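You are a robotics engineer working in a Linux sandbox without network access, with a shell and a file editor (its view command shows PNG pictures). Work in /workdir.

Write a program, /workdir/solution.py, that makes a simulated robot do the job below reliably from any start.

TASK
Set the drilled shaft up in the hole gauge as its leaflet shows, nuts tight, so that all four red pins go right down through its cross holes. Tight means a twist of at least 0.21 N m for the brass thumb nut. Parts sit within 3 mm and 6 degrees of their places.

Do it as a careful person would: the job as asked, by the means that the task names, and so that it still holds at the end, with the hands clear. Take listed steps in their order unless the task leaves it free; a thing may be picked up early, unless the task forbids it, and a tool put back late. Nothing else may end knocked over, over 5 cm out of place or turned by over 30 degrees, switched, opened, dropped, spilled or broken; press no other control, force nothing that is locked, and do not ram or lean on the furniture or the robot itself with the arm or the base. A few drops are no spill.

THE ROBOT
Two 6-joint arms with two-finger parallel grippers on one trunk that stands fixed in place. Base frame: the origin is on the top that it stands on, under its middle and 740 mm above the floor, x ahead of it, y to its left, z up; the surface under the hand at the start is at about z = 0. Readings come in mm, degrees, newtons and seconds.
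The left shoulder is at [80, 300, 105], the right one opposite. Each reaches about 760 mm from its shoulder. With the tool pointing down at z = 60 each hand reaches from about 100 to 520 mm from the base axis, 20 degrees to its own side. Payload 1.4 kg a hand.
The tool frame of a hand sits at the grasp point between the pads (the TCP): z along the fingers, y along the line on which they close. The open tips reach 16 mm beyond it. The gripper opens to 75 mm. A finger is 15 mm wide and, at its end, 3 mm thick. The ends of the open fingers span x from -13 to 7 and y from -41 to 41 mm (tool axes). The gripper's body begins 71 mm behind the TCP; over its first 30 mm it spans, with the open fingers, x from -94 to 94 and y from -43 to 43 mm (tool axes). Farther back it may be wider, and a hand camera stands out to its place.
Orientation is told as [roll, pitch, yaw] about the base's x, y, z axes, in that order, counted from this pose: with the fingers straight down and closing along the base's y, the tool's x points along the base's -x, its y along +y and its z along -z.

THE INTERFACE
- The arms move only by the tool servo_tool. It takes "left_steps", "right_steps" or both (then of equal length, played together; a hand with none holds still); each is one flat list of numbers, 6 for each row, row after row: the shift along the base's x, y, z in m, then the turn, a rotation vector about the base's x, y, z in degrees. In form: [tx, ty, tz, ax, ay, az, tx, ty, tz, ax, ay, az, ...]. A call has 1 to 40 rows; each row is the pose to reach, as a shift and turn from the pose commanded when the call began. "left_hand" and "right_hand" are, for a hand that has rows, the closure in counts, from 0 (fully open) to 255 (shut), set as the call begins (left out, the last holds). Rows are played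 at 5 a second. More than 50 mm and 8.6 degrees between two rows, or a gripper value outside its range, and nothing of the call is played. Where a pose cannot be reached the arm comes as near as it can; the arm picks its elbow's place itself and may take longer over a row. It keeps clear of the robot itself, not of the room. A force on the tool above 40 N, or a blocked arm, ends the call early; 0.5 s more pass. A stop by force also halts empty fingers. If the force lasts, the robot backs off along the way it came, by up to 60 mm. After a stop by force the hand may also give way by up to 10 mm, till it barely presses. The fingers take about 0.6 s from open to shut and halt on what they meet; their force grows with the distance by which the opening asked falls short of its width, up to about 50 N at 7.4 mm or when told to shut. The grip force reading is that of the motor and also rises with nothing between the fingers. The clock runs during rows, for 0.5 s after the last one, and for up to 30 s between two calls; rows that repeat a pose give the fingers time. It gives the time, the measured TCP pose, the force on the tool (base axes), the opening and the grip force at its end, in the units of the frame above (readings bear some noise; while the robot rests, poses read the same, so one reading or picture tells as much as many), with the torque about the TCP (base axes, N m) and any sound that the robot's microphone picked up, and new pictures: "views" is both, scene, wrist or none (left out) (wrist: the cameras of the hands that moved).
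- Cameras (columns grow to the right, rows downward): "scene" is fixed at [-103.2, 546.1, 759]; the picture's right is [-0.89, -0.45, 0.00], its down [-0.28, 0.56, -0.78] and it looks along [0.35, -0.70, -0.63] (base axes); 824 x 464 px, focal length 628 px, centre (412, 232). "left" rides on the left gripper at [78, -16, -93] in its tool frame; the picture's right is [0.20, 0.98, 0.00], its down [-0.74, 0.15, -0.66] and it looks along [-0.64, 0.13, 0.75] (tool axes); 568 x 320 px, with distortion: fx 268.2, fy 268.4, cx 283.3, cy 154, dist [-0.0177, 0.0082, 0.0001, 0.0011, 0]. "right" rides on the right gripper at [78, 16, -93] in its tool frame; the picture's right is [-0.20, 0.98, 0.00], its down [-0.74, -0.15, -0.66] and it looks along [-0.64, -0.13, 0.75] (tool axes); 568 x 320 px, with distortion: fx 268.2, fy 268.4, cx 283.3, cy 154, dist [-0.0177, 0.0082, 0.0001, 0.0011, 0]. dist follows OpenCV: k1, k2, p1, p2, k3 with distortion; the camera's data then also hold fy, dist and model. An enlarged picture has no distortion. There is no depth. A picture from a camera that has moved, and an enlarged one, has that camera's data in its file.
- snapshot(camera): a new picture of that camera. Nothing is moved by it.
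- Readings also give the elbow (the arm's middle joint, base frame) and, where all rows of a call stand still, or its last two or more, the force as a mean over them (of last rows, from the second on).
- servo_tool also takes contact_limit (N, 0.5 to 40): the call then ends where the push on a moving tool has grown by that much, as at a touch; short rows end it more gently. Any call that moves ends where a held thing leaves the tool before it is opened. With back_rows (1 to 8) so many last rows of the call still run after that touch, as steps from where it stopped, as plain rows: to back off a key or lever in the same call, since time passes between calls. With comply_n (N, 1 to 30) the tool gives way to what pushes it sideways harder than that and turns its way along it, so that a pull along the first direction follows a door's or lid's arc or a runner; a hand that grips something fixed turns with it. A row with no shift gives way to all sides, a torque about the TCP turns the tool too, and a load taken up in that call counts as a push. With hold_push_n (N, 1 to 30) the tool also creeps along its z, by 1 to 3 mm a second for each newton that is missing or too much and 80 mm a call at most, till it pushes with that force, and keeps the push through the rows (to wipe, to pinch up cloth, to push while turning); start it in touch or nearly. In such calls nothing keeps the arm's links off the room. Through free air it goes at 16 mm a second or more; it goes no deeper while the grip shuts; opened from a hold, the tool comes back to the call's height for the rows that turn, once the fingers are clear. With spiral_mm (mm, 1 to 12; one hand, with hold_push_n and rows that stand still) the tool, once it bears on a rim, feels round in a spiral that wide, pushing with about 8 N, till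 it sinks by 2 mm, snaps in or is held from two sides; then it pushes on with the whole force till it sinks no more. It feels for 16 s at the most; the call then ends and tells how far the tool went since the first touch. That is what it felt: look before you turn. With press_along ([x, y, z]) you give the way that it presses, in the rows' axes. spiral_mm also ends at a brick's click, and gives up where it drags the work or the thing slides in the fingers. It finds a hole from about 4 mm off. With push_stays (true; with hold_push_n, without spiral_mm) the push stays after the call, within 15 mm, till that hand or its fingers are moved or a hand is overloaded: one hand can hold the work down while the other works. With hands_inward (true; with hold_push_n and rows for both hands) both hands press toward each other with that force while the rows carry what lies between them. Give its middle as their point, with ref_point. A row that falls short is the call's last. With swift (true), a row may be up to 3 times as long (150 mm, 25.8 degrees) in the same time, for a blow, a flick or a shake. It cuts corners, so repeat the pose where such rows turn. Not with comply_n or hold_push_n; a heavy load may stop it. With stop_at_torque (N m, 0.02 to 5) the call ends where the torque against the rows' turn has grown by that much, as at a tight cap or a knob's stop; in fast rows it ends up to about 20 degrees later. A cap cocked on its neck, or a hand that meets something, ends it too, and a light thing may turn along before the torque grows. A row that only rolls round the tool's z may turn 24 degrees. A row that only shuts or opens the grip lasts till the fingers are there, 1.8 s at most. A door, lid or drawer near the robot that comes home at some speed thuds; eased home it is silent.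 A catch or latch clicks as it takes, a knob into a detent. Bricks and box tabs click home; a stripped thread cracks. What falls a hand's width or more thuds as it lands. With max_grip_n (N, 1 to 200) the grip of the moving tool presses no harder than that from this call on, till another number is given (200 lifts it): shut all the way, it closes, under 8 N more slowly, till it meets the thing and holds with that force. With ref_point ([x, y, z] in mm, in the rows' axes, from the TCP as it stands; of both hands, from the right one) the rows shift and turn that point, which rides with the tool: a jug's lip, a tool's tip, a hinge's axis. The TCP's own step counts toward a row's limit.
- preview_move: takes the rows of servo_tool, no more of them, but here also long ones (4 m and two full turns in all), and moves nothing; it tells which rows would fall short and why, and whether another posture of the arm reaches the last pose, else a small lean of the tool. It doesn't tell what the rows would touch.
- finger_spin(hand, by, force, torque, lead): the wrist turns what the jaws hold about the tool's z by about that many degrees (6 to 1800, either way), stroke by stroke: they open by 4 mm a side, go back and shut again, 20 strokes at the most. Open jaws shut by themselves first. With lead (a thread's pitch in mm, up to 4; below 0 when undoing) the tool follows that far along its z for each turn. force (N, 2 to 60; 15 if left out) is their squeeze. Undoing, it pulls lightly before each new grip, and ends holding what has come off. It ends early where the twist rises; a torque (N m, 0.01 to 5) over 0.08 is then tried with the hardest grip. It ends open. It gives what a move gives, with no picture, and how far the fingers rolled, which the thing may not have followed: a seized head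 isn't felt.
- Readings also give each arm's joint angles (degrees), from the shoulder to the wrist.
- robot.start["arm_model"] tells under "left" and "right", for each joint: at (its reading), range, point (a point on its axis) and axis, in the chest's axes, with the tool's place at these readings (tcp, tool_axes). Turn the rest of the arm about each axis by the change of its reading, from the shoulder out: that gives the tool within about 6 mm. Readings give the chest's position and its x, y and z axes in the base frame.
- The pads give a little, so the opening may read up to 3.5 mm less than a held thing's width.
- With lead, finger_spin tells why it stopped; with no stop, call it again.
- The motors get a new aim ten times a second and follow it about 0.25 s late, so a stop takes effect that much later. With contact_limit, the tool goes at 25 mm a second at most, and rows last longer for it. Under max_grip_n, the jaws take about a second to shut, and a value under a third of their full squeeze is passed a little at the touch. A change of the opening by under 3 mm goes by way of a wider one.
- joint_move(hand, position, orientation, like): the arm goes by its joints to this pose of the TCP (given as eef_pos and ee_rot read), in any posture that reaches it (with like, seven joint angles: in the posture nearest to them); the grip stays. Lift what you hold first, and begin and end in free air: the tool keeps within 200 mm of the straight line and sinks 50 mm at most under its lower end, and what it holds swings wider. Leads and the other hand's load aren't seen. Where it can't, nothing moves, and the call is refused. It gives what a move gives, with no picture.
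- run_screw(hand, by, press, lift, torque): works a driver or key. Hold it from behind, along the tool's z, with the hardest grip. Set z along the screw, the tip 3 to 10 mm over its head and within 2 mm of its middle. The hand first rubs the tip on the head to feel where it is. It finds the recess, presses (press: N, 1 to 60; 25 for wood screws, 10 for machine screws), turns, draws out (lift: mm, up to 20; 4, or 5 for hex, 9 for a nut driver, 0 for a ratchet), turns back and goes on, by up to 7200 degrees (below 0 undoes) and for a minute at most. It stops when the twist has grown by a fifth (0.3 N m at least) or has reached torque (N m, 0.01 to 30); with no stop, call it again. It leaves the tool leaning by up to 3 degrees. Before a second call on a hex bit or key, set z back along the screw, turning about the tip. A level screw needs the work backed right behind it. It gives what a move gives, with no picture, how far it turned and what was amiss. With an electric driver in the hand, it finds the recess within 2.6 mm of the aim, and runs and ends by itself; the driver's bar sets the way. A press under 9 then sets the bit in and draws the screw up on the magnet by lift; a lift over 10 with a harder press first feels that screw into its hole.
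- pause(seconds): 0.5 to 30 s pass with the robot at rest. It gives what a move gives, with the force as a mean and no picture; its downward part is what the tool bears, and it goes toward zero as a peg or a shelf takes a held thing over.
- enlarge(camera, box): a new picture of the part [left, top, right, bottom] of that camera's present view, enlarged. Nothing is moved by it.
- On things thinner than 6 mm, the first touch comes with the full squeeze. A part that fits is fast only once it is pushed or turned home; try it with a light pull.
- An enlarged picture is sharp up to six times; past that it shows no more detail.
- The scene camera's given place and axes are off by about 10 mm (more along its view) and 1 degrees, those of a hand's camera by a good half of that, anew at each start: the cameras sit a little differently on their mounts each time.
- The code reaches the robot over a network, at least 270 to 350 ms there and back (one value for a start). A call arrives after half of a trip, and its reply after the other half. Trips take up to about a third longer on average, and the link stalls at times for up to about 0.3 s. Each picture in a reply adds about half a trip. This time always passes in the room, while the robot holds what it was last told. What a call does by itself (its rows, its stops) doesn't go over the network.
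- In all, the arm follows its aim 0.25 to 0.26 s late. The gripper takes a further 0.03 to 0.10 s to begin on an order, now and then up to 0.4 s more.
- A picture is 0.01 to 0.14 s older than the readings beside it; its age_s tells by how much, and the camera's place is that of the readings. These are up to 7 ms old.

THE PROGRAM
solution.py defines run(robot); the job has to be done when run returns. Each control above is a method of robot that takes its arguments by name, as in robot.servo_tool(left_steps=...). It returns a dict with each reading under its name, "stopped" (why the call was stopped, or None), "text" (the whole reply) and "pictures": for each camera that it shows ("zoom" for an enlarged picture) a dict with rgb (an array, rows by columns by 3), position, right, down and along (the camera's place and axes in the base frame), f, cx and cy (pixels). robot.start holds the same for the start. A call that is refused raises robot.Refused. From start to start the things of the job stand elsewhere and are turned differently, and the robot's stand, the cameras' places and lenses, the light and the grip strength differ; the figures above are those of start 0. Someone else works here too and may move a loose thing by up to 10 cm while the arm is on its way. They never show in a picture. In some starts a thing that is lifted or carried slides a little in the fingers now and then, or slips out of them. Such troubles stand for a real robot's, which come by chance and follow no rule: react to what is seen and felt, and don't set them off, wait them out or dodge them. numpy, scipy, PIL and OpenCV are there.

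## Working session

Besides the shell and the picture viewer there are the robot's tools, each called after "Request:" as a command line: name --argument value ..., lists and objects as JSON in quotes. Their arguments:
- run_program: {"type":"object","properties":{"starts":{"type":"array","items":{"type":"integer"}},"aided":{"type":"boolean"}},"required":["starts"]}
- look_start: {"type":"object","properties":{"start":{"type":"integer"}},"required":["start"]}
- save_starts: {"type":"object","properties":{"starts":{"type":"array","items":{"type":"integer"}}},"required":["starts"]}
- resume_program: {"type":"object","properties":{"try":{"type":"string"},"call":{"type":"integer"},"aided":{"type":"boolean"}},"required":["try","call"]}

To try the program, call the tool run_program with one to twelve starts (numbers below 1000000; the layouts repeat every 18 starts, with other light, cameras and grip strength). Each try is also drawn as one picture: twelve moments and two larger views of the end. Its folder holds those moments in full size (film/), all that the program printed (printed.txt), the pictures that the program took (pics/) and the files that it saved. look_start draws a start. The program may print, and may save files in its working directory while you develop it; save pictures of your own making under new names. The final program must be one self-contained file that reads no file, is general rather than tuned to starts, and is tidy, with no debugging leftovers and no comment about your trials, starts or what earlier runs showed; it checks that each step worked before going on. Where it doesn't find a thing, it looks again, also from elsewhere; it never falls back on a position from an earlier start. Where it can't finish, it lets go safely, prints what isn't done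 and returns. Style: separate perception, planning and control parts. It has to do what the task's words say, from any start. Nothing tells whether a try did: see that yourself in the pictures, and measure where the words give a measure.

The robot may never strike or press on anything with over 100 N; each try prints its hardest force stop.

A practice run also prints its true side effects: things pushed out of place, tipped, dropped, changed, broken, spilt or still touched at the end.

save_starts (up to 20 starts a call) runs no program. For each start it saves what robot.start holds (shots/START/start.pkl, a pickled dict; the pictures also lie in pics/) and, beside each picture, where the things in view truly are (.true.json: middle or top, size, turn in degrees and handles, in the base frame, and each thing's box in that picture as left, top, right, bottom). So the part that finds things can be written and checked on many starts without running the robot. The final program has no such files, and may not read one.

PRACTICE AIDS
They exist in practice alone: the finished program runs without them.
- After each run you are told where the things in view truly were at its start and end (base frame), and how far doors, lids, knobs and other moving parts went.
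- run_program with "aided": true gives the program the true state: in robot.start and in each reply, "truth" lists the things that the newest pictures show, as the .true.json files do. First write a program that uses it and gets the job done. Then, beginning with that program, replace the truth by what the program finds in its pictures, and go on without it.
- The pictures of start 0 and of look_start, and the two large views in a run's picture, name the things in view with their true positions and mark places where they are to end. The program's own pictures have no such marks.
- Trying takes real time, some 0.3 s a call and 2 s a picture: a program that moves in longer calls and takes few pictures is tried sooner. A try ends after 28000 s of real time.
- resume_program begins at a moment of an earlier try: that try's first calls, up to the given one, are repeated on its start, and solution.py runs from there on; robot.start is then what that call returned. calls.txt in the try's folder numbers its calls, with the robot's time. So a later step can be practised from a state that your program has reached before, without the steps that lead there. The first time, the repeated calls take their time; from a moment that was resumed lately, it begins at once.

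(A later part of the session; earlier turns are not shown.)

```bash
cd /workdir/dev/src; cat 50_routes.py 55_plan.py
```

```text
# ======================================================================================
# Planning: free space, routes and viewpoints
# ======================================================================================

MARGIN = 3.0        # kept from the ends of the joints' ranges
HUB = np.array([-5.0, 100, 70, 90, 0])      # the arm drawn in and high, whatever the first joint's angle
PARK = np.r_[-35, HUB]
FREE_SPOTS = [(0, -0.22, 1), (0, -0.36, 1), (0.5, -0.25, 1), (-0.5, -0.25, 1)]     # lines of sight past the fingers


class Obstacles:
    """The table and boxes with rounded upright edges, each given as (pose, half sizes, radius)."""

    def __init__(self, boxes):
        backs = np.array([inverse(box[0]) for box in boxes])
        self.turns, self.shifts = backs[:, :3, :3].transpose(0, 2, 1), backs[:, None, :3, 3]
        self.radii = np.array([[box[2]] for box in boxes], float)
        self.cores = np.array([[box[1]] for box in boxes], float) - self.radii[..., None] * (1, 1, 0)

    def _distances(self, points, chosen=slice(None)):
        gaps = np.abs(points @ self.turns[chosen] + self.shifts[chosen]) - self.cores[chosen]
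        x, y, z = gaps[..., 0], gaps[..., 1], gaps[..., 2]
        flat = np.hypot(np.maximum(x, 0), np.maximum(y, 0)) + np.minimum(np.maximum(x, y), 0) - self.radii[chosen]
        return np.hypot(np.maximum(flat, 0), np.maximum(z, 0)) + np.minimum(np.maximum(flat, z), 0)

    def gaps(self, spheres, table=0.0):
        """The gaps, up to 40, from the spheres to the table (taken as lying at that height) and to each box."""
        middle = spheres[:, :3].mean(0)
        size = (np.linalg.norm(spheres[:, :3] - middle, axis=1) + spheres[:, 3]).max()
        gaps = self._distances(middle[None])[:, 0] - size
        near = gaps < 40
        if near.any():
            gaps[near] = (self._distances(spheres[:, :3], near) - spheres[:, 3]).min(1)
        return np.minimum(np.r_[(spheres[:, 2] - spheres[:, 3]).min() - table, gaps], 40)

    def clearance(self, spheres, table=0.0):
        return float(self.gaps(spheres, table).min())


def upright_box(low, high, radius=0.0, frame=np.eye(4)):
    low, high = np.array(low, float), np.array(high, float)
    return frame @ pose((low + high) / 2), (high - low) / 2, radius


ROBOT_BOXES = [upright_box((22, -402, 0), (98, -198, 20)), upright_box((22, 198, 0), (98, 402, 20)),
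               upright_box((-55, -55, 0), (55, 55, 30), 55)]
UNKNOWN_LAYER = upright_box((60, -900, 0), (480, 900, 60))


def obstacles_of(bench, without=None, extra=()):
    """The known things, the leaflets behind the gauge, and the other kit to its left unless a thing lies on that."""
    frame = bench.frame
    kit = [upright_box((-900, -130, 0), (-294, 130, 40), 0, frame), upright_box((-340, 75, 0), (-302, 115, 100), 0, frame),
           upright_box((-900, -130, 0), (-400, 130, 145), 0, frame)]
    kit = [box for box in kit if not without or Obstacles([box]).clearance(np.r_[without.middle, 0][None], -99) > 5]
    leaflets = upright_box((-900, 0, 0), (300, 30, 330), 0, frame @ pose(186 * Y, rot_x(-25)))
    boxes = [box for thing in bench.things if thing is not without for box in thing.boxes]
    return Obstacles(ROBOT_BOXES + [leaflets] + kit + bench.rest + boxes + list(extra))


def within_range(joints):
    return np.clip(joints, JOINT_LOW + MARGIN - 1, joint_tops(joints) - MARGIN + 1)


def leaning(model, tool):
    """Motor angles for a tool pose, leant outward about the TCP as far as the arm's reach asks.

    The roll, which leaning does not help, may fall a little short.
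    """
    axis = unit(np.cross(tool[:3, 3] - model.foot, Z))
    for lean in itertools.chain(np.arange(0, 6, 0.5), range(6, 60, 3)):
        joints = model.joints(pose(tool[:3, 3], turn(lean * axis) @ tool[:3, :3]))
        if joints is not None and np.all(np.abs(within_range(joints) - joints) <= (0, 0, 0, 0, 0, 3)):
            return within_range(joints)
    return None


def straight(model, start, goal, step=10.0):
    """Motor angles along the straight way between two tool poses; None if it leaves the reach."""
    count = 1 + int(norm(goal[:3, 3] - start[:3, 3]) / step)
    postures = [leaning(model, blend(start, goal, (i + 1) / count)) for i in range(count)]
    return None if any(joints is None for joints in postures) else postures


def arch(model, start, goal, spare_room):
    """The room to spare, and legs of motor angles that go up, across and down no higher than need be."""
    ends = [model.tool(joints) for joints in (start, goal)]
    best, most = [], -np.inf
    for height in (0, 70, 100, 130, 160, 200, 250, 300):
        climbs = [straight(model, end, shifted(end, (height - end[2, 3]) * Z), 20) if height > end[2, 3] + 5 else []
                  for end in ends]
        if any(climb is None for climb in climbs) or (height and not any(climbs)):
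            continue
        up, down = [start] + climbs[0], climbs[1][::-1] + [goal]
        across = list(np.linspace(up[-1], down[0], 2 + int(np.abs((up[-1] - down[0]) * (3, 3, 3, 2, 2, 1)).max() / 9)))
        spare = min(map(spare_room, up[1:] + across + down[:-1]))
        if spare > most:
            best, most = [leg for leg in (up, across, down) if len(leg) > 1], spare
        if spare >= 0:
            break
    return most, best


def via_postures(start, goal):
    """High postures by way of which an arm may get from one posture to another; the plainest first."""
    for shoulder, wrist in itertools.product((0, 20), (0, 0.5, 1)):
        for share in (0.5, 0, 1):
            mixed, hub = start + share * (goal - start), np.r_[0, HUB] + shoulder * np.array([0, 1, -1.5, 0.5, 0, 0])
            yield np.r_[np.clip(mixed[0], -90, 70), hub[1:3], (hub + wrist * (mixed - hub))[3:]]


def route(model, start, goal, obstacles, carried):
    """Legs of motor angles to a goal; None if there is no room.

    The way keeps well clear of each obstacle, but for the stretch near an end that is itself close to it.
    """
    ends = np.array([model.tool(joints)[:3, 3] for joints in (start, goal)])
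    rooms = np.array([model.gaps(joints, carried, obstacles) for joints in (start, goal)])
    ample, least = np.r_[14, [25] * (rooms.shape[1] - 1)], np.minimum(rooms.min(0) - 2, 2)

    def spare_room(joints):
        gaps = model.gaps(joints, carried, obstacles)
        distances = np.linalg.norm(ends - model.tool(joints)[:3, 3], axis=1, keepdims=True)
        return -np.inf if np.any(gaps < least) else (gaps - np.minimum((rooms + 0.25 * distances).min(0), ample)).min() + 2

    spare, legs = arch(model, start, goal, spare_room)
    for tried, via in enumerate(via_postures(start, goal)):
        if spare > -6 - tried:
            break
        (first, there), (second, on) = arch(model, start, via, spare_room), arch(model, via, goal, spare_room)
        if min(first, second) > spare:
            spare, legs = min(first, second), there + on
    trace('route', spare, tried + 1)  #DEV
    return legs or None


def viewpoints(model, target, distance, spot=FREE_SPOTS[0]):
    """Motor angles, with the line of sight, that bring a point to a spot of the picture."""
    azimuth = rot_z(heading(target - model.foot))
    for pitch, lean, yaw in itertools.product(range(-60, 31, 15), range(-45, 46, 15), range(-120, 121, 30)):
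        rotation = azimuth @ rot_y(pitch) @ rot_x(lean) @ rot_z(yaw) @ DOWN
        sight = rotation @ model.mount[:3, :3] @ unit(spot)
        if sight[2] < -0.55:
            joints = model.joints(pose(target - distance * sight - rotation @ model.mount[:3, 3], rotation), MARGIN + 2)
            if joints is not None:
                yield joints, sight


def best_viewpoint(model, points, distance, obstacles, start, shunned=()):
    """A steep view of all of some points, or else of their middle, along another line than the shunned ones."""
    def cost(candidate):
        joints, sight = candidate
        return (angle_between(sight, -Z) + 0.08 * np.abs(joints - start).sum()
                + 2 * sum(max(0, 35 - angle_between(sight, other)) for other in shunned))

    def shows_all(joints):
        near = carry(inverse(model.tool(joints)), points)
        seen = carry(inverse(model.mount), near)
        return np.all(np.abs(seen[:, :2]) < seen[:, 2:] * (0.98, 0.53)) and not fingers.hides(model.mount[:3, 3], near, 2).any()

    hand, fingers = hand_spheres(OPEN), finger_cover(OPEN)
    for partly, further, spot in itertools.product((False, True), (0, 40, -40, 100, -80), FREE_SPOTS):
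        for joints, sight in sorted(viewpoints(model, np.mean(points, axis=0), distance + further, spot), key=cost):
            if (partly or shows_all(joints)) and model.room(joints, hand, obstacles) > 20:
                return joints, sight
    return None, None


def varied_viewpoints(model, target, obstacles, start, count):
    """Postures as unlike each other as may be that all show a point, in a short order."""
    hand = hand_spheres(OPEN)
    free = []
    for distance in (210, 290, 370, 450):
        if distance < 300 or len(free) < 12 * count:
            free += [joints for joints, _ in viewpoints(model, target, distance)
                     if abs(joints[4] - 90) < 40 and model.room(joints, hand, obstacles) > 20]
    if len(free) < count:
        return free
    free = np.array(free)
    scaled = free * (2, 1, 1, 1, 1.3, 0.6)
    picked = [int(np.abs(free - start).sum(1).argmin())]
    while len(picked) < count:
        picked.append(int(np.linalg.norm(scaled[:, None] - scaled[picked], axis=2).min(1).argmax()))
    tour = [start]
    while picked:
        picked.sort(key=lambda i: -np.abs(free[i] - tour[-1]).max())
        tour.append(free[picked.pop()])
    return tour[1:]


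def next_look(bench, foot):
    """The points to look at next for what is missing."""
    def fresh(points):
        return 0.4 ** sum(np.linalg.norm((points - point)[..., :2], axis=-1) < 35 for point, _ in bench.looks)

    def handy(points):
        return np.where(np.linalg.norm((points - foot)[..., :2], axis=-1) < 400, 1, 0.5)

    worth = cv2.GaussianBlur(bench.unseen, (0, 0), 3.5, borderType=cv2.BORDER_CONSTANT) * fresh(bench.cells) * handy(bench.cells)
    choices = [(worth.max(), bench.cells.reshape(-1, 1, 3)[worth.argmax()])]
    for merit, kind, outline in bench.hints:
        heart = outline.mean(0)
        if bench.missing(kind) and not bench.taken(heart, kind):
            choices.append((merit * fresh(heart) * handy(heart), outline))
    return max(choices, key=lambda choice: choice[0])[1]


# ======================================================================================
# Planning: which hand takes which part by which grip
# ======================================================================================

STAND_OFF = 45.0        # the hand comes and goes along its fingers from this far
HOVER = 5.0             # gap under a part while it is lined up with its seat
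RELAY_COST = 45.0
NUT_OPENING = 48.0

# A way to hold a part at one place: its awkwardness, the part's pose and how wide the fingers may open.
Hold = namedtuple("Hold", "cost pose opening")
# One carry of a thing; seat is None where it is only set down to be gripped anew.
Move = namedtuple("Move", "cost side thing grip take put seat")


def sight_cost(model, tool, target, obstacles):
    """A penalty for a flat or a barred line of sight from the hand's camera to a point."""
    eye = carry(tool, model.mount[:3, 3])
    line = np.linspace(eye, target + 30 * unit(eye - target), 12)
    return max(0, angle_between(target - eye, -Z) - 60) + 30 * (obstacles.clearance(np.c_[line, [5] * 12]) < 0)


def rate_hold(model, kind, place, grip, obstacles, rise, exact=False):
    """The Hold of a part at a place, from which it can go straight up by rise; None if there is none.

    Unless the place must be met exactly, the fingers may at worst graze what lies next to it.
    """
    tool = place @ grip.tool
    if tool[2, 2] > -0.3 or abs(tool[2, 1]) > 0.72:
        return None
    postures = [model.joints(frame, MARGIN) for frame in (tool, shifted(tool, rise * Z))]
    if any(joints is None for joints in postures):
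        return None
    way = [postures[0]] + [leaning(model, tool @ pose(-back * Z)) for back in (12, 26, STAND_OFF)]
    if any(joints is None for joints in way):
        return None
    strain = (0.25 * angle_between(tool[:3, 2], -Z) + 30 * abs(tool[2, 1]) + 0.1 * abs(postures[0][5])
              + 0.15 * abs(postures[0][4] - 90) + max(0, 15 - min(map(joint_margin, postures)))
              + sight_cost(model, tool, carry(place, kind.heart), obstacles) * (1 if exact else 0.4))
    for setback in model.setbacks:
        change = as_move(inverse(setback) @ tool)
        strain += 70 * max(0, 1 - norm(change / (40, 40, 40, 35, 35, 35)))
    holds, floor = [], min(0, carry(place, kind.shape.corners)[:, 2].min())
    for gap in (10, 6, 3.5):
        hand = hand_spheres(grip.width + 2 * gap)
        if (carry(tool, hand[:, :3])[:, 2] - hand[:, 3]).min() < floor - 1:
            continue
        gaps = np.min([model.gaps(joints, hand, obstacles, -12) for joints in way], axis=0)
        room = gaps.min()
        if gaps[0] > 0 and room > (1 if exact else -6):
            cost = strain + 1.5 * (10 - gap) + 3 * max(0, 8 - room) + 15 * max(0, 1 - room) + 4 * max(0, 12 - gaps[0])
            holds.append(Hold(cost, place, grip.width + 2 * gap))
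        if not -16 < room < 8:
            break
    return min(holds, key=lambda hold: hold.cost, default=None)


def holds_at(models, kind, place, obstacles, rise, keys=None, exact=False):
    """The best Hold at a place for each (side, grip) that has one."""
    best = {}
    for side, grip in itertools.product(models, kind.grips) if keys is None else keys:
        holds = [rate_hold(models[side], kind, place @ twin, grip, obstacles, rise, exact) for twin in kind.twins]
        if any(holds):
            best[side, grip] = min(filter(None, holds), key=lambda hold: hold.cost)
    return best


def seat_holds(models, frame, seat, obstacles):
    """The Holds in which a part can be brought into a seat."""
    keys, holds = list(itertools.product(models, seat.kind.grips)), {}
    for change, penalty in [(pose(), 0)] + seat.kind.makeshifts:
        found = holds_at(models, seat.kind, frame @ seat.pose @ change, obstacles, seat.entry + HOVER - change[2, 3], keys, True)
        holds.update({key: hold._replace(cost=hold.cost + penalty) for key, hold in found.items()})
        keys = [key for key in keys if key not in holds]
    return holds


def occupant(bench, seat):
    """The loose part that stands in or on a seat without being home; or None."""
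    return next((thing for thing in bench.spares(seat.kind) if misfit(seat, bench.in_gauge(thing))[0] < 8), None)


def lift_height(bench, thing):
    """How far a thing must go straight up to be free of what it stands in."""
    for seat in SEATS:
        if occupant(bench, seat) is thing:
            return max(seat.entry + HOVER - misfit(seat, bench.in_gauge(thing))[1], 6)
    return 36 if thing.kind is PIN and thing.pose[2, 2] > 0.9 else 12


def best_move(thing, takes, puts, seat):
    moves = [Move(takes[side, grip].cost + put.cost + grip.cost, side, thing, grip, takes[side, grip], put, seat)
             for (side, grip), put in puts.items() if (side, grip) in takes]
    return min(moves, key=lambda move: move.cost, default=None)


def free_spots(bench, thing, feet):
    """Points of the table with room for a thing, well within reach of some arms' feet; the best first."""
    obstacles = obstacles_of(bench, thing)
    points = level_grid(*bench.area, 25, 5).reshape(-1, 3)
    radius = min(thing.kind.size, 40)
    costs = np.array([max(abs(norm((point - foot)[:2]) - 280) for foot in feet) + 0.1 * norm(point - thing.middle)
                      - 4 * obstacles.clearance(np.r_[point, radius + 15][None], -99) for point in points])
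    spots = []
    for point in points[np.argsort(costs)]:
        if all(norm(point - spot) > 60 for spot in spots) and obstacles.clearance(np.r_[point, radius][None], -99) > 8:
            spots.append(point * (1, 1, 0))
    return spots


def table_poses(kind, spot):
    """The ways in which a part can be left on the table at a spot."""
    if kind is VEE:
        return [pose(spot) @ place for lie in kind.lies[:3] for place in lie.poses]
    if kind is PIN:
        return [pose(spot) @ place for place in kind.lies[1].poses]
    if kind is NUT:
        return [pose(spot) @ place for lie in kind.lies[:2] for place in lie.poses]
    return [pose(spot + (5 * Z if kind is SHAFT else 0), rot_z(yaw)) for yaw in range(0, 180, 30)]


def has_room(obstacles, kind, place):
    return obstacles.clearance(np.c_[carry(place, kind.spheres[:, :3]), kind.spheres[:, 3]], -99) > 8


def plan_relay(models, bench, thing, takes, puts):
    """The first of the moves that bring a thing to its seat by one stop on the table, or else by two; or None."""
    def cost(start, end):
        move = best_move(thing, start, end, None)
        return move.cost + RELAY_COST if move else np.inf

    kind, obstacles, relays = thing.kind, obstacles_of(bench, thing), []
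    first, last = (models[min(holds, key=lambda key: holds[key].cost)[0]].foot for holds in (takes, puts))
    choices = [free_spots(bench, thing, feet) for feet in ([first, last], [last], [first])]
    spots = list(dict.fromkeys(tuple(spot) for row in zip(*choices) for spot in row))
    for keys, most in ((list({**takes, **puts}), 12), (None, 6)):
        stops = []
        for tried, spot in enumerate(spots[:most]):
            if relays and tried >= 3:
                break
            stops += [holds_at(models, kind, place, obstacles, 12, keys) for place in table_poses(kind, np.array(spot))
                      if has_room(obstacles, kind, place)]
            onward = [cost(stop, puts) for stop in stops]
            if keys is None:
                onward = [min(cost(stop, other) + rest for other, rest in zip(stops, onward)) for stop in stops]
            moves = [(best_move(thing, takes, stop, None), rest) for stop, rest in zip(stops, onward) if rest < np.inf]
            relays = [move._replace(cost=move.cost + rest) for move, rest in moves if move]
        if relays:
            return min(relays, key=lambda move: move.cost)
    return None


def plan_move(models, bench, seats):
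    """The best next move toward filling one of some like seats; or None.

    A part that lies on the gauge goes first, else the one that is hardest to bring in.
    """
    spares = bench.spares(seats[0].kind)
    astray = next((thing for thing in spares if np.all(np.abs(bench.in_gauge(thing)[:2, 3]) < (135, 55))), None)
    obstacles = obstacles_of(bench, astray)
    puts = [(seat, seat_holds(models, bench.frame, seat, obstacles)) for seat in seats
            if occupant(bench, seat) in (None, astray)]
    any_put = {}
    for key, hold in sorted((item for _, holds in puts for item in holds.items()), key=lambda item: -item[1].cost):
        any_put[key] = hold
    moves = []
    for thing in [astray] if astray else spares:
        takes = holds_at(models, thing.kind, thing.pose, obstacles_of(bench, thing), lift_height(bench, thing))
        options = list(filter(None, (best_move(thing, takes, holds, seat) for seat, holds in puts)))
        if takes and any_put and not any(move.cost < 110 for move in options):
            options += filter(None, [plan_relay(models, bench, thing, takes, any_put)])
        if options:
            moves.append(min(options, key=lambda move: move.cost))
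    return max(moves, key=lambda move: move.cost, default=None)


def plan_put_aside(model, bench, grip, rotation):
    """A Hold that leaves the held thing on the table, upright as at a rotation; or None."""
    kind, obstacles = bench.held.kind, obstacles_of(bench)
    tips = carry(grip.tool, hand_spheres(grip.width)[:, :3])
    lowest = (np.vstack([kind.shape.corners, tips]) @ rotation[2]).min()
    for spot in free_spots(bench, bench.held, [model.foot]):
        places = [pose(spot - lowest * Z, rot_z(yaw) @ rotation) for yaw in range(0, 360, 30)]
        holds = [rate_hold(model, kind, place, grip, obstacles, 12) for place in places if has_room(obstacles, kind, place)]
        if any(holds):
            return min(filter(None, holds), key=lambda hold: hold.cost)
    return None


def nut_tool(frame, seat, yaw, height):
    """The tool's pose that grips a nut from above on its stud."""
    return frame @ seat.pose @ pose(height * Z, rot_z(yaw)) @ NUT.grips[0].tool


def plan_strokes(models, bench, seat):
    """The side whose hand can roll farthest about a stud, and the yaws at which a stroke begins and ends."""
    obstacles, hand = obstacles_of(bench, occupant(bench, seat)), hand_spheres(NUT_OPENING)
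    best = (None, 0, 0)
    for side, model in models.items():
        last = None
        for yaw in range(-360, 360, 5):
            postures = [model.joints(nut_tool(bench.frame, seat, yaw, height), MARGIN + 1) for height in (-2, 12)]
            if any(joints is None for joints in postures) or model.room(postures[1], hand, obstacles) < 3:
                last = None
                continue
            last = yaw if last is None else last
            if yaw - last > best[1] - best[2]:
                best = (side, yaw, last)
    return best
```

```bash
cd /workdir/dev/src; cat 60_control.py; sed -n 1,250p 70_job.py
```

```text
# ======================================================================================
# Control: one arm
# ======================================================================================

# The angle by which friction lets each joint rest off its command; the signs keep the TCP quiet.
SLACK = np.array([0.35, 0.7, -0.8, 0.5, 0.55, 0.4])
GRIP_FORCE = 60


class Trouble(Exception):
    """A step did not go as planned."""


class Deadlock(Exception):
    """Nothing more can be done for the job."""


class Stopped(Trouble):
    """The robot ended a move early."""


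class Arm:
    """Moves one arm by motor angles, and shakes its joints free of friction where it must be exact."""

    def __init__(self, robot, side):
        self.robot, self.side, self.model = robot, side, ArmModel(side)
        self.cast = Picture(robot.start["pictures"][side]).colour_cast()
        self._take(robot.start)
        self.command = self.read
        self.lead = np.zeros(3)     # by which the robot's own aim lies beyond command, to make up for sag
        self.astray = False         # whether the last long move ended far from its goal
        self.load = None            # pose of the held thing in the tool's frame

    def _take(self, reply):
        self.reply = reply
        angles = Rotation.from_euler("xyz", reply[self.side + "_ee_rot"], degrees=True)
        self.read = pose(reply[self.side + "_eef_pos"], angles.as_matrix() @ DOWN)
        self.joints = np.array(reply[self.side + "_joint angles"], float)[[0, 1, 3, 4, 5, 6]]
        exact = solve_joints(self.side, self.read)
        if exact is not None and np.abs(exact - self.joints).max() < 0.3:
            self.joints = exact
        self.opening = reply[self.side + "_gripper_width"]

    @property
    def tool(self):
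        return self.model.tool(self.joints)

    @property
    def aim(self):
        """The commanded motor angles, kept off the ends of their ranges."""
        joints = solve_joints(self.side, self.command)
        return within_range(self.joints if joints is None else joints)

    def reach(self, tool):
        joints = leaning(self.model, tool)
        if joints is None:
            raise Trouble("the %s arm cannot reach %s" % (self.side, tool[:3, 3].round()))
        return joints

    def play(self, postures, opening=None, look=False, **options):
        """Plays one row for each posture."""
        if opening is not None:
            options[self.side + "_hand"] = int(np.clip(round((75.2 - opening) / 0.2955), 0, 255))
        for first in range(0, len(postures), 40):
            tools = [tool_pose(self.side, joints) for joints in postures[first:first + 40]]
            rows = [np.r_[(tool[:3, 3] - self.command[:3, 3]) / 1000, turn_vector(tool[:3, :3] @ self.command[:3, :3].T)]
                    for tool in tools]
            if look and first + 40 >= len(postures):
                options["views"] = "wrist"
            try:
                self._take(self.robot.servo_tool(**{self.side + "_steps": np.ravel(rows).tolist()}, **options))
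            except self.robot.Refused as refusal:
                raise Trouble("a move was refused: %s" % refusal) from refusal
            self.command = tools[-1]
            shortfall = "".join(str(note) for key, note in self.reply.items() if "out of reach" in key)
            if shortfall or self.reply["stopped"]:
                self.resume(shortfall)
            trace('play', self, len(rows), options)  #DEV
            if self.reply["stopped"]:
                raise Stopped("the %s arm was %s" % (self.side, self.reply["stopped"]))
            if shortfall:
                trace('short', shortfall, self.joints)  #DEV
                raise Trouble("the %s arm fell short of a pose" % self.side)

    def resume(self, shortfall=""):
        """Takes the command to be where the arm stands, but for a joint that the robot has sent to its end."""
        joints = self.joints.copy()
        for number in re.findall(r"joint ([1-6]) at its end", shortfall):
            k = int(number) - 1
            joints[k] = min(JOINT_LOW[k], JOINT_HIGH[k], key=lambda end: abs(end - joints[k]))
        self.command, self.lead = tool_pose(self.side, joints) @ inverse(tool_pose(self.side, self.joints)) @ self.read, np.zeros(3)

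    def timed(self, leg, pace):
        """Postures along a leg, at most pace mm apart, that begin and end gently."""
        dense = np.vstack([np.linspace(a, b, 4)[:-1] for a, b in zip(leg, leg[1:])] + [leg[-1]])
        tools = [tool_pose(self.side, joints) for joints in dense]
        moves = [as_move(inverse(a) @ b) for a, b in zip(tools, tools[1:])]
        effort = np.r_[0, np.cumsum([max(norm(m[:3]) / pace, norm(m[3:]) / 7.5) + 1e-6 for m in moves])]
        count = int(1.3 * effort[-1]) + 1
        shares = np.arange(1, count + 1) / count
        eased = effort[-1] * (shares - 0.3 * np.sin(2 * np.pi * shares) / (2 * np.pi))
        return list(np.column_stack([np.interp(eased, effort, column) for column in dense.T]))

    def follow(self, legs, pace=40, **options):
        """Moves through free air; an arm that twice ends far off has its command elsewhere than it is thought to be."""
        legs = [[self.aim] + list(legs[0])] + list(legs[1:])
        postures = [joints for leg in legs for joints in self.timed(leg, pace)]
        self.play(postures + postures[-1:] * 2, **options)
        before, self.astray = self.astray, norm(self.read[:3, 3] - self.command[:3, 3]) > 18
        if self.astray:
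            if before:
                self.resume()
            raise Trouble("the %s arm did not get where it was sent" % self.side)

    def glide(self, tool, pace=2.0, strength=1.3, fade=4, **options):
        """Goes straight to a tool pose, pace mm a row, with a shaking that then fades."""
        start = self.model.tool(self.aim)
        change = as_move(inverse(start) @ tool)
        count = 1 + int(max(norm(change[:3]) / pace, norm(change[3:]) / 2))
        postures = [self.reach(blend(start, tool, (i + 1) / count)) for i in range(count)]
        strengths = np.r_[[strength] * count, np.linspace(strength, 0.8, fade), 0]
        postures += postures[-1:] * (fade + 1)
        signs = (-1) ** np.arange(len(postures))[::-1]
        self.play(list(postures + np.outer(signs * strengths, SLACK)), **options)

    def settle(self, tool, pace=4.0, **options):
        """Comes to rest exactly at a tool pose in free air, and takes what is left over into account."""
        self.glide(tool, pace, 2.2, 9, **options)
        lead = self.lead + 0.7 * (self.command[:3, 3] - self.read[:3, 3])
        if norm(lead) < 8:
            self.command, self.lead = blend(self.command, self.read, 0.7), lead

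    def stir(self, tool, radius):
        """Goes round a tool pose in a level spiral, out and in again, with shaking."""
        shares = np.linspace(0, 1, 24)
        postures = [self.reach(shifted(tool, rot_z(900 * share) @ X * radius * np.sin(np.pi * share))) for share in shares]
        self.play(list(postures + np.outer(1.3 * (-1) ** np.arange(len(shares)), SLACK)))

    def draw_away(self, tool, *manner, **options):
        """Glides toward a tool pose as far as the arm reaches."""
        start = self.model.tool(self.aim)
        for share in (1, 0.7, 0.4):
            if straight(self.model, start, blend(start, tool, share), 2):
                return self.glide(blend(start, tool, share), *manner, **options)

    def back_off(self, **options):
        self.draw_away(self.model.tool(self.aim) @ pose(-STAND_OFF * Z), 6, 1.0, 1, **options)

    def rise(self, height, **options):
        self.draw_away(shifted(self.model.tool(self.aim), height * Z), 4, **options)

    def grip(self, opening):
        self.play([self.aim] * 3, opening=opening, max_grip_n=GRIP_FORCE)

    def view(self):
        """What the hand's camera shows now."""
        def enlarge(box):
            return Picture(self.robot.enlarge(camera=self.side, box=box)["pictures"]["zoom"], self.cast)

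        pictures = self.reply.get("pictures") or {}
        if self.side not in pictures:
            pictures = self.robot.snapshot(camera=self.side)["pictures"]
        return View(Picture(pictures[self.side], self.cast), self.model, self.joints, self.opening, enlarge)


# ======================================================================================
# Control: the job
# ======================================================================================

NUT_TORQUE = (0.40, 0.32)   # N m, as read with the wrist's friction of up to 0.1 in it: wanted, and least
GAUGE_AREA = ((100, -650), (430, 250))
THREAD_PITCH = 1.25
ON_STUD = 10.5          # a nut lower than this above its seat has slipped over the stud's end
HOME = (1.6, 2.6)       # how far beside and above its seat a part may seem and count as seated


class Job:
    """Finds the gauge and its parts, and fills the seats step by step."""

    def __init__(self, robot):
        self.arms = {side: Arm(robot, side) for side in SIDE}
        self.models = {}        # of the arms that have been calibrated
        self.active = None      # the arm that is not parked
        self.move = None        # the carry that was begun last
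        self.errand = None      # the tool pose at which the active hand is at work
        self.bench = None

    # ---- Getting about

    def obstacles(self):
        if self.bench is None:
            return Obstacles(ROBOT_BOXES + [UNKNOWN_LAYER])
        return obstacles_of(self.bench, None, [UNKNOWN_LAYER] * self.bench.incomplete)

    def travel(self, arm, joints, **options):
        """Takes an arm to a posture over all that is known, with the other arm out of the way."""
        if self.active is not arm:
            self.turn_to(arm, None)
        carried = hand_spheres(round(max(arm.opening, options.get("opening", 0))))
        if arm.load is not None:
            spheres = self.bench.held.kind.spheres
            carried = np.vstack([carried, np.c_[carry(arm.load, spheres[:, :3]), spheres[:, 3]]])
        legs = route(arm.model, arm.aim, joints, self.obstacles(), carried)
        if legs is None:
            raise Trouble("the %s arm finds no free way" % arm.side)
        arm.follow(legs, 40 if arm.load is None else 25, **options)

    def park(self):
        if self.active:
            self.travel(self.active, PARK)
            self.active = None

    def turn_to(self, arm, errand):
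        """Makes an arm the active one, at work at a tool pose."""
        if self.active not in (None, arm):
            self.errand = None
            self.park()
        self.active, self.errand = arm, errand

    def nearest_arm(self, point):
        return min((self.arms[side] for side in self.models),
                   key=lambda arm: norm(point - arm.model.foot) - 80 * (arm is self.active))

    def look_from(self, arm, joints):
        """The view from a posture; None if the arm does not get there."""
        try:
            self.travel(arm, joints, opening=OPEN, look=True)
        except Trouble as trouble:
            print("Giving up a viewpoint:", trouble)
            trace('TROUBLE view', str(trouble))  #DEV
            return None
        return arm.view()

    def look_at(self, arm, points, distance, shunned=()):
        """A view of some points and its line of sight; None for what the arm has no way to get."""
        joints, sight = best_viewpoint(arm.model, points, distance, self.obstacles(), arm.aim, shunned)
        return None if joints is None else self.look_from(arm, joints), sight

    # ---- Getting to know the arms and the bench

    def prepare(self):
        for arm in self.arms.values():
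            arm.follow([straight(arm.model, arm.tool, shifted(arm.tool, (-25, 0, 90)))])
            self.travel(arm, PARK, look=True)
            arm.cast = arm.cast * arm.view().pictures[0].colour_cast()
            self.active = None
        self.locate_gauge()
        for arm in self.arms.values():
            self.calibrate(arm)
        if not self.models:
            raise Deadlock("the hands' pictures of the gauge's base do not agree")

    def locate_gauge(self):
        """Looks over the table for the base, and again at each patch of its colour."""
        for side, x, y in itertools.product(SIDE, (260, 330, 200), (-100, -350, 30, -500)):
            target, shunned = np.array([x, y, 0.0]), []
            for _ in range(3):
                view, sight = self.look_at(self.arms[side], [target], 320, shunned)
                fit = view and find_base(view, GAUGE_AREA)
                if fit:
                    self.bench = Bench(pose((*fit.pose[:2, 3], 0), rot_z(heading(fit.pose[:3, 0]) % 180 - 180)))
                    return
                patches = footprints(view, BASE.lies[0], GAUGE_AREA, 1) if view else []
                if not patches:
                    break
                target, shunned = patches[0][1][:3, 3], shunned + [sight]
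        raise Deadlock("the gauge's base was not found")

    def calibrate(self, arm):
        """Fits an arm's model to views of the base from unlike postures; the first arm also fixes the base."""
        model, frame, views = arm.model, self.bench.frame, []

        def refit():
            fits = [(view, sight_base(view, frame)) for view in views]
            sightings = [(view.joints, inverse(view.camera) @ fit.pose) for view, fit in fits if fit]
            return len(sightings), model.calibrate(frame, sightings, not self.models) if sightings else (frame, np.inf)

        for count in (4, 7, 8, 9):
            postures = varied_viewpoints(model, frame[:3, 3] + 15 * Z, self.obstacles(), arm.aim, count)
            views += filter(None, [self.look_from(arm, joints) for joints in postures])
            if not views:
                return
            model.find_mount(mean_picture([view.pictures[0] for view in views]))
            seen, (frame, error) = refit()
            trace('calibrated', model, frame, seen, error)  #DEV
            if seen >= 8 and error < 1.2:
                break
        if seen >= 5 and error < 2:
            self.bench = self.bench if self.models else Bench(frame)
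            self.models[arm.side] = model

    def search(self, kind):
        """Looks about for what is missing, and longer if no part of the kind now needed is known."""
        bench = self.bench
        while bench.incomplete and len(bench.looks) < (22 if bench.spares(kind) else 45):
            if len(bench.looks) == 14:
                bench.upset.update(LOOSE_KINDS)
            points = next_look(bench, (self.active or self.arms["right"]).model.foot)
            target = points.mean(0)
            shunned = [sight for point, sight in bench.looks if sight is not None and norm(point - target) < 70]
            view, sight = self.look_at(self.nearest_arm(target), points, 200 if shunned else 260, shunned)
            bench.looks.append((target, sight))
            if view:
                bench.review(view)
            trace('search', self.active.side, target, view, bench)  #DEV

    def find(self, seats):
        """Makes sure that a part for some like seats is known; gives False if one turns out to be in its seat."""
        kind = seats[0].kind
        for _ in range(3):
            self.search(kind)
            if self.bench.spares(kind):
                return True
            if any(self.inspect(seat) for seat in seats):
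                return False
            self.bench.doubt(kind)
        raise Deadlock("no %s was found" % kind.name)

    # ---- Picking up and putting down

    def pick(self, move):
        """Takes hold of a thing and lifts it free; gives False if it is no longer where it was seen."""
        arm, thing, grip, bench = self.arms[move.side], move.thing, move.grip, self.bench
        thing.pose, thing.distance = move.take.pose, np.inf
        self.turn_to(arm, thing.pose @ grip.tool)
        self.travel(arm, arm.reach(self.errand @ pose(-STAND_OFF * Z)), opening=move.take.opening, look=True)
        view = arm.view()
        view.zoom(thing.corners, 10)
        if not bench.confirm(view, thing):
            arm.model.setbacks.append(self.errand)
            bench.lose(thing, thing.middle)
            return False
        if norm(as_move(inverse(move.take.pose) @ thing.pose) / (9, 9, 9, 22, 22, 22)) > 1:
            return False
        arm.settle(thing.pose @ grip.tool @ pose(-24 * Z), 6)
        for _ in range(3):
            arm.glide(thing.pose @ grip.tool, 3, 1.6, 6, look=True)
            view = arm.view()
            view.zoom(thing.corners, 5)
            covariance = level_spread(thing.pose, 1.5, 1, 1, 2)
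            fit = bench.measure(view, thing, thing.pose, covariance, (3, 1.5, 0.8, 0.5), scatter(thing.pose, covariance, 8))
            trace('at grip', thing.kind, view, fit, (inverse(arm.tool) @ fit.pose @ grip.tool)[:3, 3], thing.pose)  #DEV
            if fit.score < 0.5:
                bench.lose(thing, thing.middle, True)
                raise Trouble("the %s is not seen between the fingers" % thing.kind.name)
            thing.pose = fit.pose
            miss = (inverse(arm.tool) @ thing.pose @ grip.tool)[:3, 3]
            if np.all(np.abs(miss) < (2, 2, 2.2)):
                break
        if norm(miss) > 7:
            raise Trouble("the fingers do not get round the %s" % thing.kind.name)
        arm.grip(0)
        trace('gripped', arm.opening, grip.width)  #DEV
        if not -4 < arm.opening - grip.width < 2:
            raise Trouble("the fingers did not close on the %s" % thing.kind.name)
        height = lift_height(bench, thing) + 8
        bench.loose.remove(thing)
        bench.held, arm.load, self.move = thing, pose(miss * (1, 0, 1)) @ inverse(grip.tool), move
        arm.rise(height, look=True)
        self.sight_load(arm, arm.view())
        return True

    def sight_load(self, arm, view):
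        load = self.bench.sight_load(view, arm.tool, arm.load)
        if load is None:
            raise Trouble("the %s is not seen in the hand" % self.bench.held.kind.name)
        arm.load, self.bench.held.pose = load, arm.tool @ load

    def let_go(self, arm, opening):
        """Opens the fingers without strain on what they hold, and draws the hand back."""
        arm.glide(arm.tool, 2, 1.2, 5)
        thing = Thing(self.bench.held.kind, arm.tool @ arm.load)
        self.bench.loose.append(thing)
        self.bench.held = arm.load = None
        arm.grip(opening)
        arm.back_off(look=True)
        self.errand = None
        return thing

    def set_down(self, arm, hold):
        self.travel(arm, arm.reach(shifted(hold.pose, 18 * Z) @ inverse(arm.load)), look=True)
        view = arm.view()
        load = self.bench.sight_load(view, arm.tool, arm.load)
        arm.load = arm.load if load is None else load
        tool = hold.pose @ inverse(arm.load)
        arm.settle(shifted(tool, 8 * Z))
        arm.glide(shifted(tool, -3 * Z), 1.5)
        thing = self.let_go(arm, hold.opening)
        thing.level -= thing.corners[:, 2].min()
        if not self.bench.confirm(arm.view(), thing):
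            self.bench.lose(thing, thing.middle, True)

    # ---- Fitting parts into the gauge

    def sight_gauge(self, view, frame):
        frame = self.bench.sight_gauge(view, frame)
        if frame is None:
            raise Trouble("the gauge is not seen clearly")
        return frame

    def insert(self, arm, seat, hold):
        """Lines the held part up over its seat and lowers it, by what the pictures show of both."""
        frame = self.bench.frame
        goal = inverse(frame) @ hold.pose
        short = goal[2, 3] - seat.pose[2, 3]
        seat = seat._replace(pose=shifted(goal, -short * Z))
        floor = ON_STUD - 2 if seat.kind is NUT else short

        def tool_at(height):
            return frame @ shifted(seat.pose, height * Z) @ inverse(arm.load)

        def sight():
            nonlocal frame
```

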